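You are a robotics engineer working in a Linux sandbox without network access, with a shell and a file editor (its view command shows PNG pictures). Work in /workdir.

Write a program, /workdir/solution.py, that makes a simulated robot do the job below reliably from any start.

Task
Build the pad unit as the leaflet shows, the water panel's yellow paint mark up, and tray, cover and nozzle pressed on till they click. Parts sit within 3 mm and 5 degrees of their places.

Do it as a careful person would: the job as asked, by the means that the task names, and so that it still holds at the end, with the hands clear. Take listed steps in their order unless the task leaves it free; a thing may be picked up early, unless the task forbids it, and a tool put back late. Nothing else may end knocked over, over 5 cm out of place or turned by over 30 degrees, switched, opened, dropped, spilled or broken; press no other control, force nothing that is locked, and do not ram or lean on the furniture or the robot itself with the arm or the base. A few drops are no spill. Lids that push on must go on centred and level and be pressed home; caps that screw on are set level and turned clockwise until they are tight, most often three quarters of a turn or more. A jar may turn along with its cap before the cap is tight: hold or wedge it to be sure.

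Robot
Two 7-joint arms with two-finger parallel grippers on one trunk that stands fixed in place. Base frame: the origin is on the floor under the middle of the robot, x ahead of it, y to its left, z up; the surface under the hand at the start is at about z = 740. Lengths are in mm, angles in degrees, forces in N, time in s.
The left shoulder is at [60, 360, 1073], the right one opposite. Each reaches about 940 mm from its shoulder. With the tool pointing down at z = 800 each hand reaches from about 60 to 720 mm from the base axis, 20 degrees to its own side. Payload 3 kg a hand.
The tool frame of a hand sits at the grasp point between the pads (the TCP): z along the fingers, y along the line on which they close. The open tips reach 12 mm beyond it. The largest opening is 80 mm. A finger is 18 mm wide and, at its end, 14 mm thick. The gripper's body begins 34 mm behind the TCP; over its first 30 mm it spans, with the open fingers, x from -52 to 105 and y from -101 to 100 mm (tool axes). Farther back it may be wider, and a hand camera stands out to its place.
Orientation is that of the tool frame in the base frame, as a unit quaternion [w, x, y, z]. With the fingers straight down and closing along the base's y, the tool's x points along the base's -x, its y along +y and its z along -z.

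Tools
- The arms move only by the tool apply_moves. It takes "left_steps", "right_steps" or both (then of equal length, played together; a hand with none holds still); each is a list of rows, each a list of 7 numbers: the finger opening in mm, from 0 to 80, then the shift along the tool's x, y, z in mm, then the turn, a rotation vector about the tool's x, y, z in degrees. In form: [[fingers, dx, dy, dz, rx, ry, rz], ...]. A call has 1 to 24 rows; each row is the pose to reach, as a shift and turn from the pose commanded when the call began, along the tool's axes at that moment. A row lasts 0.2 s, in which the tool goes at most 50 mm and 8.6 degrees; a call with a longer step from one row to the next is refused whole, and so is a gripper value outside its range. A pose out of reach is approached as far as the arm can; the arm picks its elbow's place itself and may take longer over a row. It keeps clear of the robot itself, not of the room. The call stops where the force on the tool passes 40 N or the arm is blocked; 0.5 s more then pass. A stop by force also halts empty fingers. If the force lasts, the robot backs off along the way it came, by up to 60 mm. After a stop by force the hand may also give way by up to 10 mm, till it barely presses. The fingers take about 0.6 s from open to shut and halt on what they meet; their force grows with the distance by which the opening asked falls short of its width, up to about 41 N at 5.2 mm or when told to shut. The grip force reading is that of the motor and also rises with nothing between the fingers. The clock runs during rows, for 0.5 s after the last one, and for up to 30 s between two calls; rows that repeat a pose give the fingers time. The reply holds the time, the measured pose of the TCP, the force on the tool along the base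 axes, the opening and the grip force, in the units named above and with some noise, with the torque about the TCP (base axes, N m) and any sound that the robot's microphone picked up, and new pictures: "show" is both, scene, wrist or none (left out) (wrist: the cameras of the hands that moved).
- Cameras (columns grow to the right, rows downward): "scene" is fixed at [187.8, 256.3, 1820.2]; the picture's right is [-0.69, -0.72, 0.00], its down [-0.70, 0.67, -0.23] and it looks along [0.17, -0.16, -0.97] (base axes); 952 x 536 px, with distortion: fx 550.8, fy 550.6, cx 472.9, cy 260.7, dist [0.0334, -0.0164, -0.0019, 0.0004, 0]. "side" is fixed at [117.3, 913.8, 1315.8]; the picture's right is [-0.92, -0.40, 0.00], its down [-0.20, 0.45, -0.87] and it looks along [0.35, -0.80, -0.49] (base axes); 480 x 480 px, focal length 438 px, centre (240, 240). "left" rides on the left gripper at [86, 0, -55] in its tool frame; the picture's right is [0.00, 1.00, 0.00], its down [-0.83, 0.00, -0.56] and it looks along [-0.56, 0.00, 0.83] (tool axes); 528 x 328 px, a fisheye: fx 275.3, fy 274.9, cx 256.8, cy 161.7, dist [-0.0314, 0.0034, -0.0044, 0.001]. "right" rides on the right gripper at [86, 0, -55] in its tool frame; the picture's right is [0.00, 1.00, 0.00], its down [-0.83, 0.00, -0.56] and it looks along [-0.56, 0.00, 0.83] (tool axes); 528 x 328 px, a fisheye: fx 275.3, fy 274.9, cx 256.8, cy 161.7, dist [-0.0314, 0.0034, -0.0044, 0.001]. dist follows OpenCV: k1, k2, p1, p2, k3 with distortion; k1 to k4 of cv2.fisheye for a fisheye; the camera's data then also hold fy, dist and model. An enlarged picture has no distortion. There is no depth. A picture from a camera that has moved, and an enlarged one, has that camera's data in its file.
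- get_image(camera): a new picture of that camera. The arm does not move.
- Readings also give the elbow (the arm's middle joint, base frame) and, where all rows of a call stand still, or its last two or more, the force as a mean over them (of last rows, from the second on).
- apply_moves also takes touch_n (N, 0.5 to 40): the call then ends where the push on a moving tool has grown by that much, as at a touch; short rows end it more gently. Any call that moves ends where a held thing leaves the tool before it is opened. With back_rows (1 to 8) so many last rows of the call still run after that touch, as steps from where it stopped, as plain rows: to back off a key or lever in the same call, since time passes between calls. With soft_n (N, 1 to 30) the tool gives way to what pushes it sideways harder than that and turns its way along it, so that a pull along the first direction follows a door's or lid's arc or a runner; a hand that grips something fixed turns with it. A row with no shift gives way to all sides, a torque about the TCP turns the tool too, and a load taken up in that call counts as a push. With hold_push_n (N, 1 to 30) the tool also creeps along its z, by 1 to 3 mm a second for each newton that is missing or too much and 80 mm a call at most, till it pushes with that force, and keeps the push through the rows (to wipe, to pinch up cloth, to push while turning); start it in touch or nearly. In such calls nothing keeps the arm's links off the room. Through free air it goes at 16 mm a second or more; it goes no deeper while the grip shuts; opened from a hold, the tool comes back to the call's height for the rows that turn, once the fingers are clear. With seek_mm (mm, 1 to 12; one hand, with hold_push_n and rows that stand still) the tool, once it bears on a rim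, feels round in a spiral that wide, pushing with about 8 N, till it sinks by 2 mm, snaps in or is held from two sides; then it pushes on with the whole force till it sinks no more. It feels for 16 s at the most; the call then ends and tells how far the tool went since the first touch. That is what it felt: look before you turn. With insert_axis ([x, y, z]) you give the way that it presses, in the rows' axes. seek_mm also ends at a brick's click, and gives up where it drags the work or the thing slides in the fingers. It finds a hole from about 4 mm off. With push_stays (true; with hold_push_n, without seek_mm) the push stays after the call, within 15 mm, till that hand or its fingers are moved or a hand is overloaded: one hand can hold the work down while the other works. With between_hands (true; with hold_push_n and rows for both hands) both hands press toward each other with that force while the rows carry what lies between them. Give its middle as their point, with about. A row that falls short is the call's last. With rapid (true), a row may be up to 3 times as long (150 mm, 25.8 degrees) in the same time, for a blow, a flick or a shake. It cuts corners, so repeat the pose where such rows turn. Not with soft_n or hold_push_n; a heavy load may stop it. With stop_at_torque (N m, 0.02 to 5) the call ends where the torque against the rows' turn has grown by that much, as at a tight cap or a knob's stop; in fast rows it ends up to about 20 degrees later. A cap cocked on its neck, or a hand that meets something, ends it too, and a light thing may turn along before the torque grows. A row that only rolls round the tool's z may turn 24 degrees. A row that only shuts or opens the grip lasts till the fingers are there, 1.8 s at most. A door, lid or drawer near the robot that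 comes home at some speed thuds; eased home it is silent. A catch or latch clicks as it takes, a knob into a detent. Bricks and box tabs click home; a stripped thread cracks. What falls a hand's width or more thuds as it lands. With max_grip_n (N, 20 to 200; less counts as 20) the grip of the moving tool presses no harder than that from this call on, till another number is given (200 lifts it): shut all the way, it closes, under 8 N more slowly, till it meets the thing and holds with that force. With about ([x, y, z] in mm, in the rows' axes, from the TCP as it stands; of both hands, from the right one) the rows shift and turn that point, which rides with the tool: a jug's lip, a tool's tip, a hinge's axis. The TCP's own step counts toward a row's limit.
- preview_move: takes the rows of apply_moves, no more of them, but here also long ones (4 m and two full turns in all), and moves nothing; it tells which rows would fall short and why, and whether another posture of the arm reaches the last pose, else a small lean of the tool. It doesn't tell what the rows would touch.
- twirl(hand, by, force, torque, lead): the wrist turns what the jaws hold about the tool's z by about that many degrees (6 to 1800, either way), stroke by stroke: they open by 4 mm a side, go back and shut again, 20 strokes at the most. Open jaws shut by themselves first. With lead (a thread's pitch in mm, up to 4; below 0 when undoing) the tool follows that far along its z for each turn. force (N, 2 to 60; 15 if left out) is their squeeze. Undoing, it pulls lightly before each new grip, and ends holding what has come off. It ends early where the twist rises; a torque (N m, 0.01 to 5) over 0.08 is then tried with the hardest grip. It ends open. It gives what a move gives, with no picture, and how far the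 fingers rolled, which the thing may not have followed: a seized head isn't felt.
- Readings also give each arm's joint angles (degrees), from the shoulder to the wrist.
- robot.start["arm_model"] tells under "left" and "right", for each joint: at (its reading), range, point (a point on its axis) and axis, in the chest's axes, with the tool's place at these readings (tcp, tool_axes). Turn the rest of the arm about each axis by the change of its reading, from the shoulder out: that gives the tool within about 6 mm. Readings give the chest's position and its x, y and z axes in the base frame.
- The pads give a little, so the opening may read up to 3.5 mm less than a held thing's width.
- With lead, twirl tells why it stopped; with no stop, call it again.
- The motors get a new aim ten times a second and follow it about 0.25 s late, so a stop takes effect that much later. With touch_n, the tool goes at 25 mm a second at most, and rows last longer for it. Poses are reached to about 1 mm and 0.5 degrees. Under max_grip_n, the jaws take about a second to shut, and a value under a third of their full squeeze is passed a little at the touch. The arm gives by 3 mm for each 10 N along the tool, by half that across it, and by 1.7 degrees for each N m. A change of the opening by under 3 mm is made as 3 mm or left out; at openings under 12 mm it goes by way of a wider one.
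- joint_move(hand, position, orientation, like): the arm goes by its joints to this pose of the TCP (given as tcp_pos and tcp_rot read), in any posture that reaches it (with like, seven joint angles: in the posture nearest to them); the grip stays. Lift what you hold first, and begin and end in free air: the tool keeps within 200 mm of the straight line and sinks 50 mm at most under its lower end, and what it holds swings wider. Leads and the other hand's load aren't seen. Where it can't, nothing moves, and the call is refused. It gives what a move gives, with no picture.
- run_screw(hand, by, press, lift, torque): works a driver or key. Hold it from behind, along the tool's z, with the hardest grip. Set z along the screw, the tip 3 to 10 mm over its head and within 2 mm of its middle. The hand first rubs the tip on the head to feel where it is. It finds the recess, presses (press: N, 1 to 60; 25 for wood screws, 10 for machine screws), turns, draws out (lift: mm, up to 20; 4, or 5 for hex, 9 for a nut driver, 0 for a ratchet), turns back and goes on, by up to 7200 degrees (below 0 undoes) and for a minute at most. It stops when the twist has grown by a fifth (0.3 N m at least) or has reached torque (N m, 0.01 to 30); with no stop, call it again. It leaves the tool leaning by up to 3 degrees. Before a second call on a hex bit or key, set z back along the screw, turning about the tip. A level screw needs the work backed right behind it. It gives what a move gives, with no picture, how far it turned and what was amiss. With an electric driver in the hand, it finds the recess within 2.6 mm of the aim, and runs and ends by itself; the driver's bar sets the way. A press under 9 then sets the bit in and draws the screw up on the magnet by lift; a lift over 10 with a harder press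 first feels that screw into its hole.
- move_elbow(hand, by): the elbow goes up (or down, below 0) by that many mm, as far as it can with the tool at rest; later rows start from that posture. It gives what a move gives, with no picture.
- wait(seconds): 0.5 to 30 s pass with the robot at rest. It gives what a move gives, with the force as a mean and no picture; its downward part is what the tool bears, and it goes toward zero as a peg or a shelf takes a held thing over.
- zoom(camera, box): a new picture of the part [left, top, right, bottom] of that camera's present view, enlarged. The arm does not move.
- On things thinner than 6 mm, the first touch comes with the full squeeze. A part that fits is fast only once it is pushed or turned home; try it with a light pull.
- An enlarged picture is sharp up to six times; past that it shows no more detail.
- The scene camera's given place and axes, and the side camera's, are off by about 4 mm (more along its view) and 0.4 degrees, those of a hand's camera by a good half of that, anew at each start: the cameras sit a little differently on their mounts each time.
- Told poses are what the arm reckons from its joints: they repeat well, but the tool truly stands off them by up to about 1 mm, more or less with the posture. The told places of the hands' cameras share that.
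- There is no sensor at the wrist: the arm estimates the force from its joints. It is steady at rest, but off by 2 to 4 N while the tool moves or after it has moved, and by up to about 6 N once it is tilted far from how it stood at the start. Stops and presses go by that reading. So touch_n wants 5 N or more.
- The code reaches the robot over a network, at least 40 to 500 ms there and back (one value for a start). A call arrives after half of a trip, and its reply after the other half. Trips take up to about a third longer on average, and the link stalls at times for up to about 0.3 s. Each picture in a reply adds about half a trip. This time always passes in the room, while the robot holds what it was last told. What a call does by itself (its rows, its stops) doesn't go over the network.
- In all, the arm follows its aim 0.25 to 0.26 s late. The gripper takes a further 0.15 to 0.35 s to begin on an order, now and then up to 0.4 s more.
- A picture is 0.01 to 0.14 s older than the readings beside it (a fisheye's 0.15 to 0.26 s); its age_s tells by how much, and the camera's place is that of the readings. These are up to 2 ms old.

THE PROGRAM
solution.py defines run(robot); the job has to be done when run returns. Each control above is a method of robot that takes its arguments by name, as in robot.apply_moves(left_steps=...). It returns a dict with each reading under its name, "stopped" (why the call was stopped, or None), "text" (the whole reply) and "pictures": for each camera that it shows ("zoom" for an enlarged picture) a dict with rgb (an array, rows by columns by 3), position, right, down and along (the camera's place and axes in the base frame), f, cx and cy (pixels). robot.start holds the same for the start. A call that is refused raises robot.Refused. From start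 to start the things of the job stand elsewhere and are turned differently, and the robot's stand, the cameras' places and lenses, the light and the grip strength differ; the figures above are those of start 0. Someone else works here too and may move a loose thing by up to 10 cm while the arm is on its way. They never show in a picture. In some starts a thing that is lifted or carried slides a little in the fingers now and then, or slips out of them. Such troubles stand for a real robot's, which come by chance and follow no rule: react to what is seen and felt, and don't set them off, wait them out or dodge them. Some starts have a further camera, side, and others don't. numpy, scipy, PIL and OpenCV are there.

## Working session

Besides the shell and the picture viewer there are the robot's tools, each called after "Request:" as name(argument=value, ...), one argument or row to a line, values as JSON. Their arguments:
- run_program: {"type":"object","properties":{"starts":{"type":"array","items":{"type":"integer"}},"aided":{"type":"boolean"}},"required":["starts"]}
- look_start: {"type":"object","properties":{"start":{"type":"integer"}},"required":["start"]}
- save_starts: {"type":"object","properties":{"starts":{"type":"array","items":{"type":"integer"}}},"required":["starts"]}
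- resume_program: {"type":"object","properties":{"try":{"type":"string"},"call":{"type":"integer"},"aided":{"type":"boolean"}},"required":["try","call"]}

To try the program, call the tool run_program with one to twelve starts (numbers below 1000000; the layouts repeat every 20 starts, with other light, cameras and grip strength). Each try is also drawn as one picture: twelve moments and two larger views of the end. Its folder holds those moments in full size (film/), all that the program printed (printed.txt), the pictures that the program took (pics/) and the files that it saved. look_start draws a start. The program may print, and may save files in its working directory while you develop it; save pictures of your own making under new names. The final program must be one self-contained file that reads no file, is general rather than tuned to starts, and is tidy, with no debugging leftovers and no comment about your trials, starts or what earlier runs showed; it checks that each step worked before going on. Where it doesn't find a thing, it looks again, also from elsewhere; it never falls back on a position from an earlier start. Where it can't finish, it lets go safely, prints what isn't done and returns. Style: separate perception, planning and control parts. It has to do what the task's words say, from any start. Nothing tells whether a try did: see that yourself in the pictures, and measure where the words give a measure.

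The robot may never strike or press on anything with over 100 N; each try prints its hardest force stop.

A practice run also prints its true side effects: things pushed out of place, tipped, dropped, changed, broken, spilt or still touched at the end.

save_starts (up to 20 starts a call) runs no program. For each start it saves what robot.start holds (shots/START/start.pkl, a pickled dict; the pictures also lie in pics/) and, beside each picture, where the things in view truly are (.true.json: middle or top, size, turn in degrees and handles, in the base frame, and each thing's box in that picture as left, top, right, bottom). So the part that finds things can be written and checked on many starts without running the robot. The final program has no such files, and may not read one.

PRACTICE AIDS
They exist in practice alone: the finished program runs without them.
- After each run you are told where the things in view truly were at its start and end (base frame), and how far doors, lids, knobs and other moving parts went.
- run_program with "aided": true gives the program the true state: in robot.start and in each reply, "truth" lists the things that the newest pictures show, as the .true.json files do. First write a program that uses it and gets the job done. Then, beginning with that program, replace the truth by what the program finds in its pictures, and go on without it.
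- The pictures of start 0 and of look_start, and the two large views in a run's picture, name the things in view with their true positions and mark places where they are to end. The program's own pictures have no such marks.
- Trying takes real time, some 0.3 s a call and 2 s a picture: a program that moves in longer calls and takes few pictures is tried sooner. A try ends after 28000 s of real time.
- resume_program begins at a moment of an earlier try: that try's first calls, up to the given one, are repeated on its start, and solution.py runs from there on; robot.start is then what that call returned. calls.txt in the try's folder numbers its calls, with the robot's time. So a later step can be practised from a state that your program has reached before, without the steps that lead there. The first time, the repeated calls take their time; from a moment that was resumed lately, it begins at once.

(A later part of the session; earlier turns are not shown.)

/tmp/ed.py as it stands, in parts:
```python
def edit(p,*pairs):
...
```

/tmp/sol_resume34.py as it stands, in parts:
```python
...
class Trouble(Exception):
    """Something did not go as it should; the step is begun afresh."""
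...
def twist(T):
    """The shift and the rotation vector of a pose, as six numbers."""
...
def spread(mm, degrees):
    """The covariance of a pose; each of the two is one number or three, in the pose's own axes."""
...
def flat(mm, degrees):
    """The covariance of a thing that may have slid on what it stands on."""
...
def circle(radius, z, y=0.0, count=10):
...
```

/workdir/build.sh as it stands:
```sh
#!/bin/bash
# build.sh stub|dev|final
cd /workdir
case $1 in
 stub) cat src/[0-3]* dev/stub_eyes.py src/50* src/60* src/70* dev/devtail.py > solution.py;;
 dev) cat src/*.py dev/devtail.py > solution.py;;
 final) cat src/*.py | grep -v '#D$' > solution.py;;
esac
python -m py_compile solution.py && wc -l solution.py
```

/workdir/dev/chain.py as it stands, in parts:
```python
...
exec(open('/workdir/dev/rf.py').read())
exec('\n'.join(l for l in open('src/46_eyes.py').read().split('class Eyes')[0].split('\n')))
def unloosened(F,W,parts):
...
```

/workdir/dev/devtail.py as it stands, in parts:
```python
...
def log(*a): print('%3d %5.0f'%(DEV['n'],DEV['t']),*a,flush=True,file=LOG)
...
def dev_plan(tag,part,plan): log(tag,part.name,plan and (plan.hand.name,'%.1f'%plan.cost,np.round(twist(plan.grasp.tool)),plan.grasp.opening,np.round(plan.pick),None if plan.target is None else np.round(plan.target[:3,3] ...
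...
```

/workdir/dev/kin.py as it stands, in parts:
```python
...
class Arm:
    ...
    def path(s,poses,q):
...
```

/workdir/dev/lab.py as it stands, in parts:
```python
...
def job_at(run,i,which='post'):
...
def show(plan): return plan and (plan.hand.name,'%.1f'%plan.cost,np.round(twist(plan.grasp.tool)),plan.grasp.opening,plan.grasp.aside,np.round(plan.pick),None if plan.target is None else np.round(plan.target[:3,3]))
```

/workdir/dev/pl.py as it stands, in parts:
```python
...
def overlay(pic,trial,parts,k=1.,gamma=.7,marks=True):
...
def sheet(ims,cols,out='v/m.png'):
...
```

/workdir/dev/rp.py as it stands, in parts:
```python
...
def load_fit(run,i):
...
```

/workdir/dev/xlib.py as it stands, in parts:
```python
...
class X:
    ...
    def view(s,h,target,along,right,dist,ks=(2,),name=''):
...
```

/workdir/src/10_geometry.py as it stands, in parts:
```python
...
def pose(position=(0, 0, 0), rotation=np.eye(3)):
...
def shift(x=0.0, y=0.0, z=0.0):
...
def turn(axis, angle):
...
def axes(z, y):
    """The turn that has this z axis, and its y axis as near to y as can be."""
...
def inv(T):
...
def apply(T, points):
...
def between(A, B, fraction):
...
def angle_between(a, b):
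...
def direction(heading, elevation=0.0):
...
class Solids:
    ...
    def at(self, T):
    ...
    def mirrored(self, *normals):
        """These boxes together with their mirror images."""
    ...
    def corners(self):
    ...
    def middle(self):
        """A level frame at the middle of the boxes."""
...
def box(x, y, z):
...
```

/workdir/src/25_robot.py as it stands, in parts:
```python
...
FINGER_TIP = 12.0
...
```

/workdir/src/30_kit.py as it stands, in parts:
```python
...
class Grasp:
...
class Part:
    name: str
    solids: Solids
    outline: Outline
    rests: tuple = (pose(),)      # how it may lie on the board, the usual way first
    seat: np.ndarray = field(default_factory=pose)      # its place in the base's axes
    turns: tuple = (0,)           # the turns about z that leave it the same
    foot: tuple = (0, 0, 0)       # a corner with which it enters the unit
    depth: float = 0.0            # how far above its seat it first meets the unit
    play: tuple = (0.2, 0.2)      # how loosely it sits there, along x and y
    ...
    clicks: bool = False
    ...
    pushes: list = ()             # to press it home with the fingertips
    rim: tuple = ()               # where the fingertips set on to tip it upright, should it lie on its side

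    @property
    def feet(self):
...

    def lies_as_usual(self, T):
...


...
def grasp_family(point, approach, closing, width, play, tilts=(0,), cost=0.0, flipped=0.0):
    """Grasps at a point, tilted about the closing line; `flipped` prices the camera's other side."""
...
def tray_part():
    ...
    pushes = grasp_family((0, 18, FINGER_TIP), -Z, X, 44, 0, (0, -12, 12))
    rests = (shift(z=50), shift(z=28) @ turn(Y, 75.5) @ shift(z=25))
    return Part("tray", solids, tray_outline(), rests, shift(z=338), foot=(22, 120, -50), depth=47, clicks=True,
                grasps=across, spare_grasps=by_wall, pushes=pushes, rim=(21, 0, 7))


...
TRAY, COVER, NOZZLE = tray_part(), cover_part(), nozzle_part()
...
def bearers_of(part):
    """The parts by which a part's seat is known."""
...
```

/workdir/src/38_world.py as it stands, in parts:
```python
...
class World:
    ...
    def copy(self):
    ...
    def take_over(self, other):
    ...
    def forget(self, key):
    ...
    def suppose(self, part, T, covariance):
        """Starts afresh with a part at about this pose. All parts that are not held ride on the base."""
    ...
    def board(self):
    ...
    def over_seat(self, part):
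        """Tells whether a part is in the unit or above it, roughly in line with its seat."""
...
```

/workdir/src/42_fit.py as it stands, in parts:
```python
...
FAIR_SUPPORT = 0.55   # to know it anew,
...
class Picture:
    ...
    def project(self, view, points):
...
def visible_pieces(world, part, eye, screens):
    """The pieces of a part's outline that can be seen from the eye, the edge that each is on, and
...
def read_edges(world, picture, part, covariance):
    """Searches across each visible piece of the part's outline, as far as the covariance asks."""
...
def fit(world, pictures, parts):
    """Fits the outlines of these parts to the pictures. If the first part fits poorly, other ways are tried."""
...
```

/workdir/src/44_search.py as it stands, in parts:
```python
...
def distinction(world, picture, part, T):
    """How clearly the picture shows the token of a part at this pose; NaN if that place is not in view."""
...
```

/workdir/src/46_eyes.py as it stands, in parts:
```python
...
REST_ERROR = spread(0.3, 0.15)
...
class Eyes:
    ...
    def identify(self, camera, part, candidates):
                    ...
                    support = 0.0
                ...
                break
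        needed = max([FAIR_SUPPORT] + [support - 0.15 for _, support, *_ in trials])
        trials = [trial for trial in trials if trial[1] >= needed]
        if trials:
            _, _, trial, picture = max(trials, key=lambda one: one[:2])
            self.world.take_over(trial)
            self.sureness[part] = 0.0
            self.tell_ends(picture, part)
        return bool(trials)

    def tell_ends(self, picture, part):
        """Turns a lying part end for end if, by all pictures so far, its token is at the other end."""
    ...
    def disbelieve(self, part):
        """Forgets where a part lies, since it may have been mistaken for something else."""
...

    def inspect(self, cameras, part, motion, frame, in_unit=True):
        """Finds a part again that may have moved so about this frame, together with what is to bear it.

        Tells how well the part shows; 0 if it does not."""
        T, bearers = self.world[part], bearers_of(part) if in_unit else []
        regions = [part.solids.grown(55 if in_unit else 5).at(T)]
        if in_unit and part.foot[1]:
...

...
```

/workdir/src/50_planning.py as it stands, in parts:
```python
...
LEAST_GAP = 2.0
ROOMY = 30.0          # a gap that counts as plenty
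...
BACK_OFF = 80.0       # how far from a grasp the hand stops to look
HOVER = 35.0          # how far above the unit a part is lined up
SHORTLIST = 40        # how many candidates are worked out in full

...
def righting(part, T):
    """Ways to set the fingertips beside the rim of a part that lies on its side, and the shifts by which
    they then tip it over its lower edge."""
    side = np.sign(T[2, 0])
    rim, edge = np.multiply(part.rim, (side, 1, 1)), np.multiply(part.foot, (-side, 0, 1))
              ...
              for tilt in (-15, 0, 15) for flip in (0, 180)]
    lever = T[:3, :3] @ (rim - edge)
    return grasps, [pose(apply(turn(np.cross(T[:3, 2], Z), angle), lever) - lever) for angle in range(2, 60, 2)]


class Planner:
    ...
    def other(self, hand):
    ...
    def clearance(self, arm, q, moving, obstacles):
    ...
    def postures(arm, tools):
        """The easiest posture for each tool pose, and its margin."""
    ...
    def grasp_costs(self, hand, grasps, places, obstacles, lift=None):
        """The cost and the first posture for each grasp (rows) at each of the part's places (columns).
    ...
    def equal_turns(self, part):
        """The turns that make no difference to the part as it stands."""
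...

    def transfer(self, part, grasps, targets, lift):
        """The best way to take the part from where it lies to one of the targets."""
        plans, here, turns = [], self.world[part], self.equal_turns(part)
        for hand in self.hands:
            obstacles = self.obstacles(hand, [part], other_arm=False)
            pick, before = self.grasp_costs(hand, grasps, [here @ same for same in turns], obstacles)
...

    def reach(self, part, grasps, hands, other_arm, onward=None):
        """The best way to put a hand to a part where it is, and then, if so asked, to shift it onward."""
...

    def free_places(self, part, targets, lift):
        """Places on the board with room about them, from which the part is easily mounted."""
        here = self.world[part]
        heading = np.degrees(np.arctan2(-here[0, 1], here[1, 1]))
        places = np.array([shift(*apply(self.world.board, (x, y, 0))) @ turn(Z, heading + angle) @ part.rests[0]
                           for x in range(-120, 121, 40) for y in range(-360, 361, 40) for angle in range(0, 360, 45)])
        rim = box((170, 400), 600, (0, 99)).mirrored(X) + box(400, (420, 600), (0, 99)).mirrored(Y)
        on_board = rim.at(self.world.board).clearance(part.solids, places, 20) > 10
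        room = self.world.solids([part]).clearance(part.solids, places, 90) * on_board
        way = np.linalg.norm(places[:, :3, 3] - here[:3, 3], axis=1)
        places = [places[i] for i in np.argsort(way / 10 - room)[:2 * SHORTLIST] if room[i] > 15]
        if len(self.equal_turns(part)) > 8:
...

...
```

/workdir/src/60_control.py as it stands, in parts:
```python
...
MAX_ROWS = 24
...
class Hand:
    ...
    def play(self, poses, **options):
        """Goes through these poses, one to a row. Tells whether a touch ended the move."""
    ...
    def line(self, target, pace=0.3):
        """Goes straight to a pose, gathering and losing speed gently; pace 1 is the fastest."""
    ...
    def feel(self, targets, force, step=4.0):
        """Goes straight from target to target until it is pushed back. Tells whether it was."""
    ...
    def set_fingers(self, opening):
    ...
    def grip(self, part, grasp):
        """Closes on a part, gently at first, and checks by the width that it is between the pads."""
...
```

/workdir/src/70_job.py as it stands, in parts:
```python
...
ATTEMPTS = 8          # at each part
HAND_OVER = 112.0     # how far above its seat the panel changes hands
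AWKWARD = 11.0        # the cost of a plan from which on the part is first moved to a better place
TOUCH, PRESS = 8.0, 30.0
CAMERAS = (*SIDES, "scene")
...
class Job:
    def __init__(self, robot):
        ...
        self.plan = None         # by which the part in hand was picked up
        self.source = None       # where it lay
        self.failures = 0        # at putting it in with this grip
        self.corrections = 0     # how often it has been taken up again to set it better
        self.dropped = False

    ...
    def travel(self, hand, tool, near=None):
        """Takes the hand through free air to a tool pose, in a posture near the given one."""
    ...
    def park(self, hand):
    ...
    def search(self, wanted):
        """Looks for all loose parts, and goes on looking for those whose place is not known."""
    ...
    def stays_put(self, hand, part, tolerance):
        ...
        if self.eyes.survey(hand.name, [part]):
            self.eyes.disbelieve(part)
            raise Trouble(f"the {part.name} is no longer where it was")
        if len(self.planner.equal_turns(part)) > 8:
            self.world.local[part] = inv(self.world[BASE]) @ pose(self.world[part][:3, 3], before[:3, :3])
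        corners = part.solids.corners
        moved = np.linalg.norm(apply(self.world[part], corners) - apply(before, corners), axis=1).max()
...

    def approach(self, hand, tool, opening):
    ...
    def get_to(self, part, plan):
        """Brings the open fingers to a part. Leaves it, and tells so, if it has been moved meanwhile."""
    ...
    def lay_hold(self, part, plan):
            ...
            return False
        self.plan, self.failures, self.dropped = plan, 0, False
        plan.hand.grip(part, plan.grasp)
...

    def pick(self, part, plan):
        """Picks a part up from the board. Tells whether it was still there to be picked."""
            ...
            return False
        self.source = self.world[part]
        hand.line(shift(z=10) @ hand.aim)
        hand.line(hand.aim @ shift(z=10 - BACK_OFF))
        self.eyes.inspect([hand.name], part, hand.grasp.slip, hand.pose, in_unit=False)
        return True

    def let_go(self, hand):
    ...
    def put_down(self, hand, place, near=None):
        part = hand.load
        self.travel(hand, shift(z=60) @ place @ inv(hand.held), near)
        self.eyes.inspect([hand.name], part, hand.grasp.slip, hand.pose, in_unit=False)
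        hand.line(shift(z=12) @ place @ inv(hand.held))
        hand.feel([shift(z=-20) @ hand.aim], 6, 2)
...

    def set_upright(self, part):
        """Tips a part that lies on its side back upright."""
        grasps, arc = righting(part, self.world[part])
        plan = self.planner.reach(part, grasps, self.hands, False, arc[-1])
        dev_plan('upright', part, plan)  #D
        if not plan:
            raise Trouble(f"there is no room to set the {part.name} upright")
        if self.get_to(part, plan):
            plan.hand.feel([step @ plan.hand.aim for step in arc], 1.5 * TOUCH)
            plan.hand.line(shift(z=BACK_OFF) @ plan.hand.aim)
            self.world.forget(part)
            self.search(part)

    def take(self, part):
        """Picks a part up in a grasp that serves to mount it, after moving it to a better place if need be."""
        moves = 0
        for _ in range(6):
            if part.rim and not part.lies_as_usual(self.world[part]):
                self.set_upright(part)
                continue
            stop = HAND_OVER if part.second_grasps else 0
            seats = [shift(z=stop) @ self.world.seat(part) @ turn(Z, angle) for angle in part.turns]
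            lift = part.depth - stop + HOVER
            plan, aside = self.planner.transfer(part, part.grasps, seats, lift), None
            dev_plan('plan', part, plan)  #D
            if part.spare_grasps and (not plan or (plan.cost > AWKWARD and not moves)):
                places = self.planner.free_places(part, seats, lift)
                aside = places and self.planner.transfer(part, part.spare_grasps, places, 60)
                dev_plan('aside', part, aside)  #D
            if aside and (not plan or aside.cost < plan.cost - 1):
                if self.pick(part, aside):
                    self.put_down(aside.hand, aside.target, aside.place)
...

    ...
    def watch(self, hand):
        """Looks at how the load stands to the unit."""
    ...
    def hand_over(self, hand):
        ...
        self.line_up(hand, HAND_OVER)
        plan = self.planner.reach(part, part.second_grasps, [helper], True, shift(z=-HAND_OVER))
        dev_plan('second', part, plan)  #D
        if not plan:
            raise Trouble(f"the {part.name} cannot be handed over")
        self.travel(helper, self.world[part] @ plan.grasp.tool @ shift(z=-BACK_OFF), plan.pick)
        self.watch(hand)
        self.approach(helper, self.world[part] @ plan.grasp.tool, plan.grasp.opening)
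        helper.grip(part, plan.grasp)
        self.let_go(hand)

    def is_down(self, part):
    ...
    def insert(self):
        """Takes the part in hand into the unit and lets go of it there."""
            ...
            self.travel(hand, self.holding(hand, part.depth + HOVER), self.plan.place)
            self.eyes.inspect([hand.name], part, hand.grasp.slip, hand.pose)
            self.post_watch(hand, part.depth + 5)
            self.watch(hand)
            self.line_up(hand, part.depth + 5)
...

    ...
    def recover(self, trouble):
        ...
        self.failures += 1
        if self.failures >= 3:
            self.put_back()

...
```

```bash
cd /workdir && export OMP_NUM_THREADS=1 && cat > /tmp/e1.py <<'EOF'
import sys; sys.path.insert(0,'dev'); from ed import edit
edit('src/30_kit.py',
("""    rim: tuple = ()               # where the fingertips set on to tip it upright, should it lie on its side
""","""    rim: tuple = ()               # where the fingertips set on to tip it upright, should it lie on its side
    under_grasps: list = ()       # to turn it over, should it lie upside down
"""),
("""    rests = (shift(z=50), shift(z=28) @ turn(Y, 75.5) @ shift(z=25))
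""","""    under = [grasp for along in (0, -20, 20) for grasp in grasp_family((0, along, -35), Z, X, 45, 8, (0, -12, 12))]
    rests = (shift(z=50), turn(Y, 180), shift(z=28) @ turn(Y, 75.5) @ shift(z=25))
"""),
("pushes=pushes, rim=(21, 0, 7))","pushes=pushes, rim=(21, 0, 7), under_grasps=under)"))
edit('src/46_eyes.py',
("""        needed = max([FAIR_SUPPORT] + [support - 0.15 for _, support, *_ in trials])
        trials = [trial for trial in trials if trial[1] >= needed]
        if trials:
            _, _, trial, picture = max(trials, key=lambda one: one[:2])
            self.world.take_over(trial)
            self.sureness[part] = 0.0
            self.tell_ends(picture, part)
        return bool(trials)
""","""        trials = [trial for trial in trials if trial[1] >= FAIR_SUPPORT]
        if trials:
            _, most, best, _ = max(trials, key=lambda one: one[1])
            rivals = [one for one in trials if one[1] > most - 0.15 and abs(one[2][part] - best[part])[2, 2] < 0.3]
            _, _, trial, picture = max(rivals, key=lambda one: one[:2])
            self.world.take_over(trial)
            self.sureness[part] = 0.0
            self.tell_ends(picture, part)
        return bool(trials)
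"""),
('''    def inspect(self, cameras, part, motion, frame, in_unit=True):
        """Finds a part again that may have moved so about this frame, together with what is to bear it.

        Tells how well the part shows; 0 if it does not."""
        T, bearers = self.world[part], bearers_of(part) if in_unit else []
''','''    def inspect(self, cameras, part, motion, frame):
        """Finds a part again that may have moved so about this frame; at the unit, together with what is to bear it.

        Tells how well the part shows; 0 if it does not."""
        in_unit = self.world.over_seat(part)
        T, bearers = self.world[part], bearers_of(part) if in_unit else []
'''))
edit('src/50_planning.py',
("""SHORTLIST = 40 ""","""HAND_OVER = 112.0     # how far above its seat the panel changes hands
SET_DOWN = 60.0       # from how far above the board a part is set down
SHORTLIST = 40 """),
('''    """Ways to set the fingertips beside the rim of a part that lies on its side, and the shifts by which
    they then tip it over its lower edge."""
''','''    """Ways to set the fingertips beside the rim of a part that lies on its side, the shifts by which
    they then tip it over its lower edge, and where it then stands."""
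'''),
("""    lever = T[:3, :3] @ (rim - edge)
    return grasps, [pose(apply(turn(np.cross(T[:3, 2], Z), angle), lever) - lever) for angle in range(2, 60, 2)]
""",'''    lever, axis = T[:3, :3] @ (rim - edge), np.cross(T[:3, 2], Z)
    upright = pose(apply(T, edge), (turn(axis, angle_between(T[:3, 2], Z)) @ T)[:3, :3]) @ pose(-edge)
    return grasps, [pose(apply(turn(axis, angle), lever) - lever) for angle in range(2, 60, 2)], upright


def perches(part, T):
    """Ways to hold the fingertips just above the middle of a long part, however it lies."""
    solids = part.solids.at(T)
    above = pose((*solids.middle[:2, 3], solids.corners[:, 2].max())) @ axes(-Z, T[:3, 1])
    return [Grasp(inv(T) @ above @ turn(Y, tilt) @ shift(z=-FINGER_TIP - 4) @ turn(Z, flip), 0, 44, abs(tilt) / 15)
            for tilt in (0, -12, 12, -22, 22) for flip in (0, 180)]
'''),
('''    def transfer(self, part, grasps, targets, lift):
        """The best way to take the part from where it lies to one of the targets."""
        plans, here, turns = [], self.world[part], self.equal_turns(part)
        for hand in self.hands:
''','''    def seats(self, part):
        """Where the hand that picks a part up may bring it, and from how far above it comes there."""
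        stop = HAND_OVER if part.second_grasps else 0
        seat = shift(z=stop) @ self.world.seat(part)
        return [seat @ turn(Z, angle) for angle in part.turns], part.depth - stop + HOVER

    def transfer(self, part, grasps, hands, targets, lift):
        """The best way to take the part from where it is to one of the targets."""
        plans, here, turns = [], self.world[part], self.equal_turns(part)
        for hand in hands if len(targets) else ():
'''),
('''    def free_places(self, part, targets, lift):
        """Places on the board with room about them, from which the part is easily mounted."""
        here = self.world[part]
''','''    def room_on_board(self, part, places):
        """How much room a part would have about it at each place; none if it would not be wholly on the board."""
        rim = box((170, 400), 600, (0, 99)).mirrored(X) + box(400, (420, 600), (0, 99)).mirrored(Y)
        on_board = rim.at(self.world.board).clearance(part.solids, places, 20) > 10
        return self.world.solids([part]).clearance(part.solids, places, 90) * on_board

    def slide(self, part):
        """The best way to set the fingertips on a part and slide it to where it has more room; its target
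        is that shift."""
        here = self.world[part]
        shifts = np.array([pose(direction(heading) * way) for heading in range(0, 360, 15) for way in (40, 70, 100)])
        rooms = np.array([self.world.solids([part]).clearance(part.solids, pose(share * S[:3, 3])[None] @ here, 90)[0]
                          for S in shifts for share in (0, 0.25, 0.5, 0.75)]).reshape(-1, 4)
        gain = (self.room_on_board(part, shifts @ here) - rooms[:, 0]) * (rooms.min(1) > rooms[:, 0].clip(max=4) - 1)
        for i in gain.argsort()[:-9:-1]:
            plan = gain[i] > 10 and self.reach(part, perches(part, here), self.hands, False, shift(z=-30) @ shifts[i])
            if plan:
                return replace(plan, target=shifts[i])
        return None

    def meeting(self, hand):
        """Where a hand best holds out its load, low over the board, for the other to take it from the
        opposite side; with the posture for that."""
        part, helper = hand.load, self.other(hand)
        spots = [apply(self.world.board, (x, 0, z)) * (1, 0, 1) + y * Y
                 for x in (-150, -100, -50) for y in (-150, 0, 150) for z in (150, 220, 300, 480)]
        places = np.array([pose(spot) @ turn(Z, yaw) @ axes(helper.side * Y, Z) @ turn(Z, roll)
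                           for spot in spots for yaw in (-35, 0, 35) for roll in range(0, 360, 45)])
        obstacles = self.obstacles(hand, [part], other_arm=False)
        places = places[obstacles.clearance(part.solids, places, 2 * ROOMY) > ROOMY]
        (cost,), (postures,) = self.grasp_costs(hand, [hand.grasp], places, obstacles)
        cost += places[:, 2, 3] / 100
        best = cost.argsort()[:3 * SHORTLIST]
        cost = cost[best] + self.grasp_costs(helper, part.grasps[::3], places[best], obstacles)[0].min(0)
        log('meeting', np.round(np.sort(cost)[:5], 1), np.round(places[best[cost.argmin()]], 1).tolist())  #D
        if not np.isfinite(cost.min()):
            raise Trouble(f"the {part.name} cannot be handed over")
        return places[best[cost.argmin()]], postures[best[cost.argmin()]]

    def free_places(self, part):
        """Places on the board with room about them, from which the part is easily mounted."""
        here, (targets, lift) = self.world[part], self.seats(part)
'''),
("""        rim = box((170, 400), 600, (0, 99)).mirrored(X) + box(400, (420, 600), (0, 99)).mirrored(Y)
        on_board = rim.at(self.world.board).clearance(part.solids, places, 20) > 10
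        room = self.world.solids([part]).clearance(part.solids, places, 90) * on_board
        way = np.linalg.norm(places[:, :3, 3] - here[:3, 3], axis=1)
""","""        room, way = self.room_on_board(part, places), np.linalg.norm(places[:, :3, 3] - here[:3, 3], axis=1)
"""))
edit('src/70_job.py',
("""HAND_OVER = 112.0     # how far above its seat the panel changes hands
""",""),
("""        self.source = None       # where it lay
""","""        self.source = None       # where it lay
        self.errand = False      # it was picked up only to be laid down another way
"""),
("""        self.eyes.inspect([hand.name], part, hand.grasp.slip, hand.pose, in_unit=False)
        return True
""","""        self.eyes.inspect([hand.name], part, hand.grasp.slip, hand.pose)
        return True
"""),
('''        self.travel(hand, shift(z=60) @ place @ inv(hand.held), near)
        self.eyes.inspect([hand.name], part, hand.grasp.slip, hand.pose, in_unit=False)
''','''        self.travel(hand, shift(z=SET_DOWN) @ place @ inv(hand.held), near)
        self.eyes.inspect([hand.name], part, hand.grasp.slip, hand.pose)
'''),
('''    def set_upright(self, part):
        """Tips a part that lies on its side back upright."""
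        grasps, arc = righting(part, self.world[part])
        plan = self.planner.reach(part, grasps, self.hands, False, arc[-1])
        dev_plan('upright', part, plan)  #D
        if not plan:
            raise Trouble(f"there is no room to set the {part.name} upright")
        if self.get_to(part, plan):
            plan.hand.feel([step @ plan.hand.aim for step in arc], 1.5 * TOUCH)
            plan.hand.line(shift(z=BACK_OFF) @ plan.hand.aim)
            self.world.forget(part)
            self.search(part)
''','''    def pass_on(self, hand, plan):
        """Lets the other hand take the load."""
        part = hand.load
        dev_plan('second', part, plan)  #D
        if not plan:
            raise Trouble(f"the {part.name} cannot be handed over")
        plan.hand.set_fingers(80)
        self.travel(plan.hand, self.world[part] @ plan.grasp.tool @ shift(z=-BACK_OFF), plan.pick)
        self.watch(hand)
        self.approach(plan.hand, self.world[part] @ plan.grasp.tool, plan.grasp.opening)
        plan.hand.grip(part, plan.grasp)
        self.let_go(hand)

    def find_anew(self, part):
        self.world.forget(part)
        self.search(part)

    def make_room(self, part):
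        """Slides a part that cannot be got at to where it has more room."""
        plan = part.rim and self.planner.slide(part)
        dev_plan('slide', part, plan or None)  #D
        if not plan:
            self.eyes.disbelieve(part)
            raise Trouble(f"there is no room to grasp the {part.name}")
        hand = plan.hand
        if self.get_to(part, plan):
            if hand.feel([shift(z=-45) @ hand.aim], TOUCH, 2):
                hand.play([between(pose(), plan.target, share) @ hand.aim for share in np.linspace(0, 1, MAX_ROWS)],
                          hold_push_n=TOUCH)
            hand.line(shift(z=BACK_OFF) @ hand.aim)
            self.find_anew(part)

    def tip_upright(self, part):
        """Tips a part that lies on its side back upright."""
        grasps, arc, upright = righting(part, self.world[part])
        roomy = self.world.solids([part]).clearance(part.solids, upright[None], ROOMY)[0] > 2 * LEAST_GAP
        plan = roomy and self.planner.reach(part, grasps, self.hands, False, arc[-1])
        dev_plan('upright', part, plan or None)  #D
        if not plan:
            self.make_room(part)
        elif self.get_to(part, plan):
            plan.hand.feel([step @ plan.hand.aim for step in arc], 1.5 * TOUCH)
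            plan.hand.line(shift(z=BACK_OFF) @ plan.hand.aim)
            self.find_anew(part)

    def turn_over(self, part):
        """Passes a part that lies upside down from one hand to the other, and sets it down upright."""
        plan, places = self.planner.reach(part, part.under_grasps, self.hands, False), self.planner.free_places(part)
        dev_plan('under', part, plan)  #D
        if not plan:
            self.make_room(part)
        elif self.pick(part, plan):
            hand, helper = plan.hand, self.planner.other(plan.hand)
            place, posture = self.planner.meeting(hand)
            self.travel(hand, place @ inv(hand.held), posture)
            onward = self.planner.transfer(part, part.grasps, [helper], places, SET_DOWN)
            self.pass_on(hand, onward)
            self.source = onward.target
            self.park(hand)
            self.put_down(helper, onward.target, onward.place)
            self.find_anew(part)
'''),
('''        moves = 0
        for _ in range(6):
            if part.rim and not part.lies_as_usual(self.world[part]):
                self.set_upright(part)
                continue
            stop = HAND_OVER if part.second_grasps else 0
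            seats = [shift(z=stop) @ self.world.seat(part) @ turn(Z, angle) for angle in part.turns]
            lift = part.depth - stop + HOVER
            plan, aside = self.planner.transfer(part, part.grasps, seats, lift), None
''','''        moves, self.errand = 0, True
        for _ in range(7):
            if part.rim and not part.lies_as_usual(self.world[part]):
                (self.turn_over if self.world[part][2, 2] < -0.5 else self.tip_upright)(part)
                continue
            plan, aside = self.planner.transfer(part, part.grasps, self.hands, *self.planner.seats(part)), None
'''),
("""                places = self.planner.free_places(part, seats, lift)
                aside = places and self.planner.transfer(part, part.spare_grasps, places, 60)
""","""                places = self.planner.free_places(part)
                aside = self.planner.transfer(part, part.spare_grasps, self.hands, places, SET_DOWN)
"""),
("""                self.eyes.disbelieve(part)
                raise Trouble(f"there is no room to grasp the {part.name}")
            elif self.pick(part, plan):
                return
""","""                self.make_room(part)
            else:
                self.errand = False
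                if self.pick(part, plan):
                    return
                self.errand = True
"""),
('''        plan = self.planner.reach(part, part.second_grasps, [helper], True, shift(z=-HAND_OVER))
        dev_plan('second', part, plan)  #D
        if not plan:
            raise Trouble(f"the {part.name} cannot be handed over")
        self.travel(helper, self.world[part] @ plan.grasp.tool @ shift(z=-BACK_OFF), plan.pick)
        self.watch(hand)
        self.approach(helper, self.world[part] @ plan.grasp.tool, plan.grasp.opening)
        helper.grip(part, plan.grasp)
        self.let_go(hand)
''','''        self.pass_on(hand, self.planner.reach(part, part.second_grasps, [helper], True, shift(z=-HAND_OVER)))
'''),
("""        if self.failures >= 3:
""","""        if self.failures >= 3 or self.errand:
"""))
EOF
python /tmp/e1.py && cat dev/resume.py && grep -n "def dev_plan" -A6 dev/devtail.py; grep -n "def middle" -A8 src/10_geometry.py;  grep -n "def clearance" -A22 src/10_geometry.py
```

```text
# resume.py run fit [forget...] : appends to the dev build a hook that begins with the world of that logged fit
import sys,pickle,base64,zlib,numpy as np
run,i=sys.argv[1],int(sys.argv[2]); D=pickle.load(open(f'runs/{run}/dev.pkl','rb'))
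S=pickle.load(open('shots/0/start.pkl','rb'))
import json,glob
lens={}
for cam in('scene','left','right'):
    p=S['pictures'][cam]; lens[cam]={k:(v if k!='rgb' else list(v.shape)) for k,v in p.items()}
def plain(x):
    if isinstance(x,np.ndarray): return x.tolist()
    if isinstance(x,dict): return {k:plain(v) for k,v in x.items()}
    if isinstance(x,(list,tuple)): return [plain(v) for v in x]
    if isinstance(x,slice): return [x.start,x.stop]
    if isinstance(x,np.generic): return x.item()
    return x
blob=base64.b64encode(zlib.compress(json.dumps(plain(dict(world=D['fits'][i]['post'],start={k:v for k,v in D['start'].items() if k!='truth'},lens=lens,forget=sys.argv[3:]))).encode())).decode()
open('solution.py','a').write('''

import json,zlib,base64
RES=json.loads(zlib.decompress(base64.b64decode("%s")))
def _link_init(self,robot,world):
    self.robot,self.world=robot,world; self.readings,self.postures={}, {}; self.at_rest=True; self.clicked=False
    lens={k:dict(v,rgb=np.zeros(v['rgb'],np.uint8)) for k,v in RES['lens'].items()}
    self._take_in({**RES['start'],**robot.start,**robot.wait(seconds=0.5),'pictures':lens}); DEV['n']+=1
Link.__init__=_link_init
def _ready(job):
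    P={p.name:p for p in (BASE,*ORDER)}; K=lambda k:P.get(k,k); d=RES['world']; W=job.world; told={k:v for k,v in W.local.items() if 'told' in str(k)}
    W.local={K(k):np.array(v) for k,v in d['local'].items()}; W.local.update(told); W.carrier={K(k):K(v) for k,v in d['carrier'].items()}; W.slot={K(k):slice(*v) for k,v in d['slot'].items()}
    W.covariance=np.array(d['covariance']); W.mounted=[K(k) for k in d['mounted']]
    for k in RES['forget']: W.forget(K(k))
    for h in job.hands: h.set_fingers(80)
    if 'dev_prepare' in globals(): dev_prepare(job)
Job.get_ready=_ready
_mount=Job.mount
Job.mount=lambda job,part: None if part in job.world.mounted else _mount(job,part)
''' % blob)
35:def dev_plan(tag,part,plan): log(tag,part.name,plan and (plan.hand.name,'%.1f'%plan.cost,np.round(twist(plan.grasp.tool)),plan.grasp.opening,np.round(plan.pick),None if plan.target is None else np.round(plan.target[:3,3])))
36-def dev_state(job,part,*more):
37-    W=job.world; log('  >',*more,part.name,'off',np.round(twist(inv(W.nearest_seat(part))@W[part]),1),'doubt',W.doubt(part,SUPPORT[part],apply(W[part],part.feet)),
38-        *[('slid',np.round(twist(h.held@h.grasp.tool),1)) for h in job.hands if h.load is part])
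39-_run=run
40-def run(robot):
41-    t=time.process_time()
115:    def middle(self):
116-        """A level frame at the middle of the boxes."""
117-        return pose((self.corners.min(0) + self.corners.max(0)) / 2)
118-
119-    def _local(self, points):
120-        """The points' coordinates in each box's axes, by axis, box and point."""
121-        ways = self.poses[:, :3, :3].transpose(2, 0, 1)
122-        return ways @ points.T - (ways * self.poses[:, :3, 3]).sum(2, keepdims=True)
123-
129:    def clearance(self, moving, poses, enough):
130-        """The gap to the moving boxes at each of their poses, by separating axes, up to `enough`."""
131-        if len(poses) > 200:
132-            return np.concatenate([self.clearance(moving, poses[i:i + 200], enough) for i in range(0, len(poses), 200)])
133-        placed = (np.asarray(poses)[:, None] @ moving.poses).reshape(-1, 4, 4)
134-        half = np.tile(moving.half, (len(poses), 1))
135-        a, b = np.nonzero(self.distances(placed[:, :3, 3]) - np.linalg.norm(half, axis=1) < enough)
136-        own, other = self.poses[a, :3, :3].swapaxes(1, 2), placed[b, :3, :3].swapaxes(1, 2)
137-        offset = placed[b, :3, 3] - self.poses[a, :3, 3]
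138-        crossed = np.cross(own[:, :, None], other[:, None]).reshape(-1, 9, 3) + 1e-7 * own[:, :1]
139-        ways = unit(np.concatenate([own, other, crossed, offset[:, None]], 1))
140-        gaps = (np.abs(ways @ offset[..., None])
141-                - np.abs(ways @ own.swapaxes(1, 2)) @ self.half[a, :, None]
142-                - np.abs(ways @ other.swapaxes(1, 2)) @ half[b, :, None]).max((1, 2))
143-        least = np.full(len(poses), float(enough))
144-        np.minimum.at(least, b // len(moving.half), gaps)
145-        return least
146-
147-    def hide(self, eye, points, skin=0.7):
148-        """Which of these points lie behind or inside a box, seen from the eye."""
149-        start = self._local(eye[None])
150-        way = self._local(points) - start
151-        way[np.abs(way) < 1e-9] = 1e-9
```

```bash
cd /workdir && export OMP_NUM_THREADS=1 && cat > /tmp/e2.py <<'EOF'
import sys; sys.path.insert(0,'dev'); from ed import edit
edit('src/70_job.py',
("        moves, self.errand = 0, True\n","        moves = 0\n"),
("""            else:
                self.errand = False
                if self.pick(part, plan):
                    return
                self.errand = True
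""","""            elif self.pick(part, plan):
                return
"""),
("self.plan, self.failures, self.dropped = plan, 0, False","self.plan, self.failures, self.dropped, self.errand = plan, 0, False, False"),
("    def pick(self, part, plan):","    def pick(self, part, plan, errand=False):"),
("        self.source = self.world[part]\n","        self.source, self.errand = self.world[part], errand\n"),
("        elif self.pick(part, plan):\n            hand, helper","        elif self.pick(part, plan, errand=True):\n            hand, helper"),
("if self.pick(part, aside):","if self.pick(part, aside, errand=True):"))
EOF
python /tmp/e2.py && cat > /tmp/t1.py <<'EOF'
exec(open('/workdir/dev/rp.py').read())
run='035_start97'; ims=[]
for i in (100,114,168,246,305):
    W,T,pics,parts=load_fit(run,i)
    for yaw in (0,180):
        guess=shift(505,-90,752)@turn(Z,-13+yaw)@TRAY.rests[1]
        V=W.copy(); V.suppose(TRAY,guess@shift(3,-3,0),flat(7,3)+REST_ERROR)
        R=fit(V,pics,[TRAY]); print(i,pics[0].camera,'%.2f'%R.support[TRAY],twist(inv(guess)@R.world[TRAY]), distinction(R.world,pics[0],TRAY,R.world[TRAY]))
    if i in(100,114,168,246): ims.append(overlay(pics[0],R.world,[TRAY],1.2*528/max(pics[0].size),0.5))
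sheet(ims,2)
EOF
python /tmp/t1.py
```

```text
Traceback (most recent call last):
  File "/tmp/t1.py", line 7, in <module>
    V=W.copy(); V.suppose(TRAY,guess@shift(3,-3,0),flat(7,3)+REST_ERROR)
                                                             ^^^^^^^^^^
NameError: name 'REST_ERROR' is not defined
```

View /workdir/v/m.png

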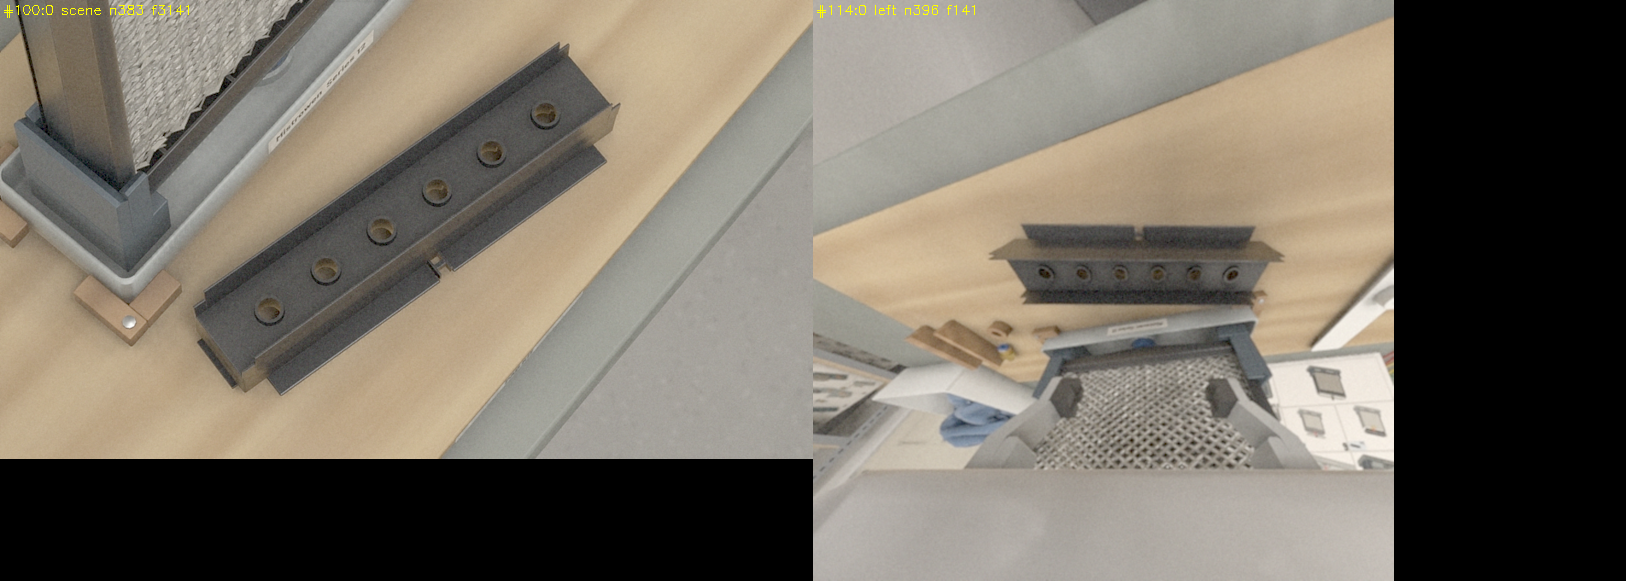

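```bash
cd /workdir && export OMP_NUM_THREADS=1 && sed -i 's/+REST_ERROR/+spread(0.3,0.15)/' /tmp/t1.py && python /tmp/t1.py
```

```text
100 scene 0.71 [-0.24 -0.42 -0.09  0.14 -0.09 -0.38] 0.30518293
100 scene 0.73 [ 0.85  0.41 -0.25 -0.09 -0.23 -0.25] 0.033609584Traceback (most recent call last):
  File "/tmp/t1.py", line 9, in <module>
    if i in(100,114,168,246): ims.append(overlay(pics[0],R.world,[TRAY],1.2*528/max(pics[0].size),0.5))
                                         ~~~~~~~^^^^^^^^^^^^^^^^^^^^^^^^^^^^^^^^^^^^^^^^^^^^^^^^^^^^^^
  File "<string>", line 51, in overlay
AttributeError: 'Readings' object has no attribute 'debug'
```

```bash
cd /workdir && export OMP_NUM_THREADS=1 && grep -n "^def \|debug" dev/pl.py; grep -n "debug" src/*.py | cut -c1-200; sed -n '/^def overlay/,/^def /p' dev/pl.py | cut -c1-220
```

```text
5:def log(*a): print(*a)
11:def truth_pose(part,t):
18:def start_truth(n):
24:def cam_pose(c): return pose(c['position'],np.column_stack([c['right'],c['down'],c['along']]))
25:def grown(S,by): return Solids(S.poses,S.half+by)
26:def old_shots():
34:def run_shots(run):
44:def overlay(pic,trial,parts,k=1.,gamma=.7,marks=True):
51:        for d,oo in zip(r.debug,o):
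56:def sheet(ims,cols,out='v/m.png'):
60:def label(im,t): cv2.putText(im,t,(3,14),0,.45,(0,255,255),1); return im
61:def single(s,parts,cam=(1.5,.25),part_sd=(.4,.3)):
def overlay(pic,trial,parts,k=1.,gamma=.7,marks=True):
    im=(255*(pic.rgb[...,::-1]/255.)**gamma).astype(np.uint8); im=cv2.resize(im,None,fx=k,fy=k,interpolation=cv2.INTER_CUBIC)
    for part in parts:
        r=read_edges(trial,pic,part,trial.covariance*0)
        if r is None: continue
        o=r.odds(np.zeros(len(r.width)),r.width).sum(1); view=trial[pic.camera]
        pcs=visible_pieces(trial,part,view[:3,3],pic.screens)[0]; px=pic.project(view,pcs)
        for d,oo in zip(r.debug,o):
            j=np.argmin(np.linalg.norm(px[:,0]-d[2:4],axis=1)+np.linalg.norm(px[:,-1]-d[4:6],axis=1))
            col=((0,255,0) if d[1] else (255,255,0)) if oo>1 else (0,0,255)
            for p in px[j][1::3] if not marks else px[j][[2,5,6,9]]: cv2.circle(im,tuple(np.round(((p+.5)*k-.5)*16).astype(int).tolist()),10,col,-1,cv2.LINE_AA,4)
    return im
def sheet(ims,cols,out='v/m.png'):
```

```bash
cd /workdir && export OMP_NUM_THREADS=1 && python - <<'EOF'
s=open('dev/pl.py').read(); a=s.index("        r=read_edges(trial,pic,part,trial.covariance*0)"); b=s.index("    return im\ndef sheet")
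s=s[:a]+"""        view=trial[pic.camera]; pcs=visible_pieces(trial,part,view[:3,3],pic.screens)[0]
        for q in pic.project(view,pcs):
            for p in q[[2,5,9]]: cv2.circle(im,tuple(np.round(((p+.5)*k-.5)*16).astype(int).tolist()),10,(0,255,0),-1,cv2.LINE_AA,4)
"""+s[b:]
open('dev/pl.py','w').write(s)
EOF
python /tmp/t1.py
```

```text
100 scene 0.71 [-0.24 -0.42 -0.09  0.14 -0.09 -0.38] 0.30518293
100 scene 0.73 [ 0.85  0.41 -0.25 -0.09 -0.23 -0.25] 0.033609584
114 left 0.91 [ 0.13 -0.69 -0.13  0.01  0.12 -0.28] 0.22038378
114 left 0.91 [-0.05  0.46 -0.13 -0.05 -0.12 -0.25] 0.04230231
168 right 0.85 [-1.02 -0.26 -0.31 -0.03  0.11 -0.22] 0.04405523
168 right 0.84 [ 1.06  0.18 -0.32  0.02 -0.1  -0.21] 0.03989832
246 right 0.86 [-1.55 -2.2  -0.46 -0.15  0.16 -0.26] 0.12886499
246 right 0.76 [ 1.64  2.23 -0.46  0.17 -0.16 -0.26] 0.031729497
305 right 0.79 [-0.71  1.28 -0.33  0.01  0.06 -0.44] 0.12130438
305 right 0.83 [ 0.83 -1.25 -0.37  0.05 -0.12 -0.38] 0.02561296
```

View /workdir/v/m.png

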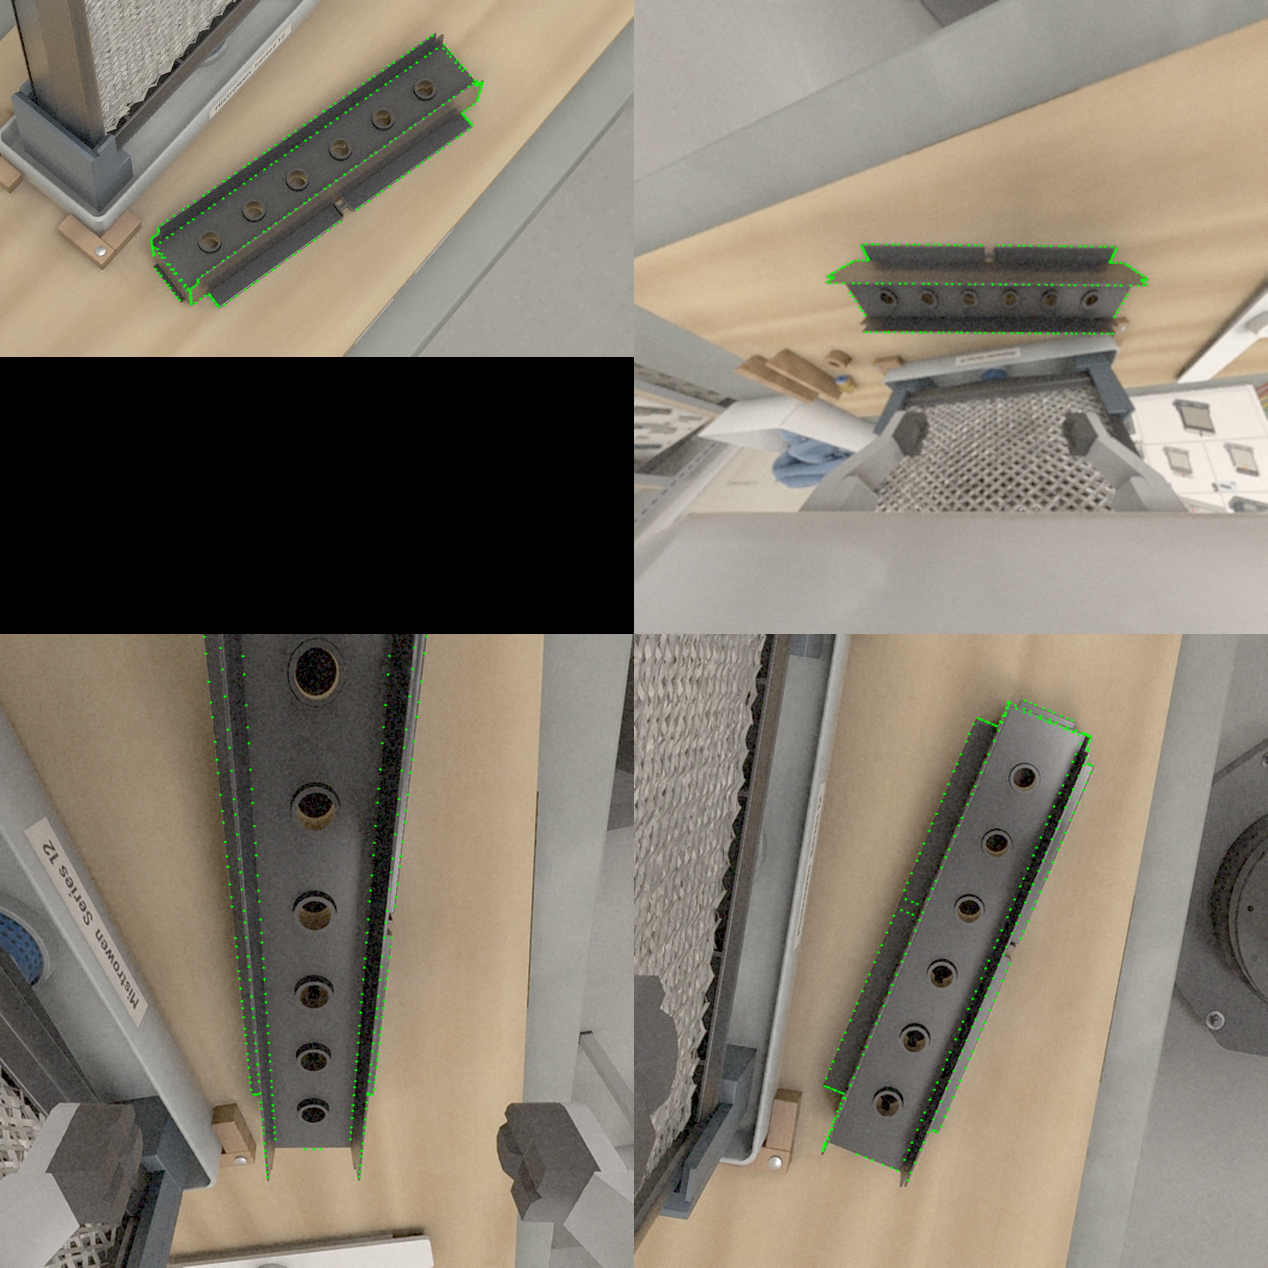

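```bash
cd /workdir && export OMP_NUM_THREADS=1 && cat > /tmp/t2.py <<'EOF'
exec(open('/workdir/dev/rp.py').read())
run='035_start97'; base=list(TRAY.outline.edges); tubes=np.arange(-2.5,3)*37.7
F=[load_fit(run,i) for i in (100,114,168,246,305)]
for spec in (None,(8.5,-27),(8.5,-30),(8.5,-32),(6.5,-30),(6.5,-32),(7,-31)):
    TRAY.outline.edges=base+([circle(spec[0],spec[1],y,6) for y in tubes] if spec else []); out=[]
    for W,T,pics,parts in F:
        guess=shift(505,-90,752)@turn(Z,-13)@TRAY.rests[1]
        V=W.copy(); V.suppose(TRAY,guess@shift(3,-3,0),flat(7,3)+spread(0.3,0.15))
        out.append(round(float(fit(V,pics,[TRAY]).support[TRAY]),2))
    print(spec,out)
EOF
python /tmp/t2.py; cat > /tmp/t3.py <<'EOF'
exec(open('dev/lab.py').read())
def log(*a): print(*a)
job=job_at('035_start90',103); W=job.world; P=job.planner; T=W[TRAY]; print(np.round(T,2))
g,arc,up=righting(TRAY,T); print(np.round(up,2)); print(W.solids([TRAY]).clearance(TRAY.solids,up[None],30))
t=time.time(); p=P.slide(TRAY); print(show(p),time.time()-t)
W.suppose(TRAY,p.target@T,flat(1,1)); g,arc,up=righting(TRAY,W[TRAY]); print(show(P.reach(TRAY,g,job.hands,False,arc[-1])),W.solids([TRAY]).clearance(TRAY.solids,up[None],30))
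job=job_at('035_start97',100); W=job.world; P=job.planner; W.suppose(TRAY,shift(505,-90,752)@turn(Z,-13)@TRAY.rests[1],flat(1,1))
t=time.time(); p=P.reach(TRAY,TRAY.under_grasps,job.hands,False); places=P.free_places(TRAY); print(show(p),len(places),time.time()-t)
h=p.hand; h.load,h.grasp=TRAY,p.grasp
t=time.time(); place,q=P.meeting(h); print(q,time.time()-t); W.suppose(TRAY,place,flat(1,1))
t=time.time(); print(show(P.transfer(TRAY,TRAY.grasps,[P.other(h)],places,60)),time.time()-t)
EOF
python /tmp/t3.py
```

```text
None [0.71, 0.91, 0.85, 0.86, 0.79]
(8.5, -27) [0.7, 0.83, 0.73, 0.79, 0.79]
(8.5, -30) [0.71, 0.86, 0.69, 0.77, 0.78]
(8.5, -32) [0.67, 0.85, 0.6, 0.78, 0.78]
(6.5, -30) [0.68, 0.87, 0.73, 0.83, 0.8]
(6.5, -32) [0.68, 0.87, 0.68, 0.81, 0.8]
(7, -31) [0.7, 0.85, 0.68, 0.78, 0.8]
[[  0.3  -0.   -1.  534.2]
 [  0.    1.   -0.   -8.8]
 [  1.   -0.    0.3 786.6]
 [  0.    0.    0.    1. ]]
[[  1.   -0.1  -0.  598.8]
 [  0.1   1.    0.   -6. ]
 [  0.   -0.    1.  802.5]
 [  0.    0.    0.    1. ]]
[-22.6]
('right', '5.1', array([  54.,   -1.,   -6.,   -0., -117.,   -0.]), 44, 0.0, array([ 37.,  16.,   0., 125., -14.,  29.,  46.]), array([-97.,  26.,   0.])) 0.21984171867370605
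('right', '3.5', array([  30.,    0.,   19.,   -0., -105.,   -0.]), 44, 0.0, array([ 46.,  11.,   0., 132.,  -0.,  37.,  44.]), None) [30.]
('left', '4.0', array([  0., -20., -35.,  -9.,   9.,  90.]), 61, 0.0, array([ 50.,  36.,   0.,  96., -12.,  55., -46.]), None) 15 0.9536612033843994
meeting [12.9 12.9 12.9 12.9 13. ] [[0.0, -1.0, 0.0, 479.4], [0.0, 0.0, -1.0, 150.0], [1.0, 0.0, 0.0, 902.4], [0.0, 0.0, 0.0, 1.0]]
[-13.6  32.6   0.  122.   66.6 100.7 -66.8] 1.461400032043457
('right', '5.0', array([  0., -20.,   1., 127., 127.,   0.]), 80, 0.0, array([ 29.,  31.,   0., 125., 116.,  79., -69.]), array([ 500., -311.,  802.])) 0.2761714458465576
```

```bash
cd /workdir && export OMP_NUM_THREADS=1 && ./build.sh dev && python dev/resume.py 035_start90 66 tray && sed -n '300,305p' runs/035_start90/calls.txt; sed -n '374,379p' runs/035_start97/calls.txt
```

```text
2589 solution.py
300 383.6 s joint_move
301 386.1 s joint_move
302 387.2 s wait
303 387.4 s zoom
304 387.7 s zoom
305 388.1 s zoom
374 536.0 s joint_move
375 538.5 s joint_move
376 539.7 s wait
377 540.0 s zoom
378 540.5 s zoom
379 541.0 s zoom
```

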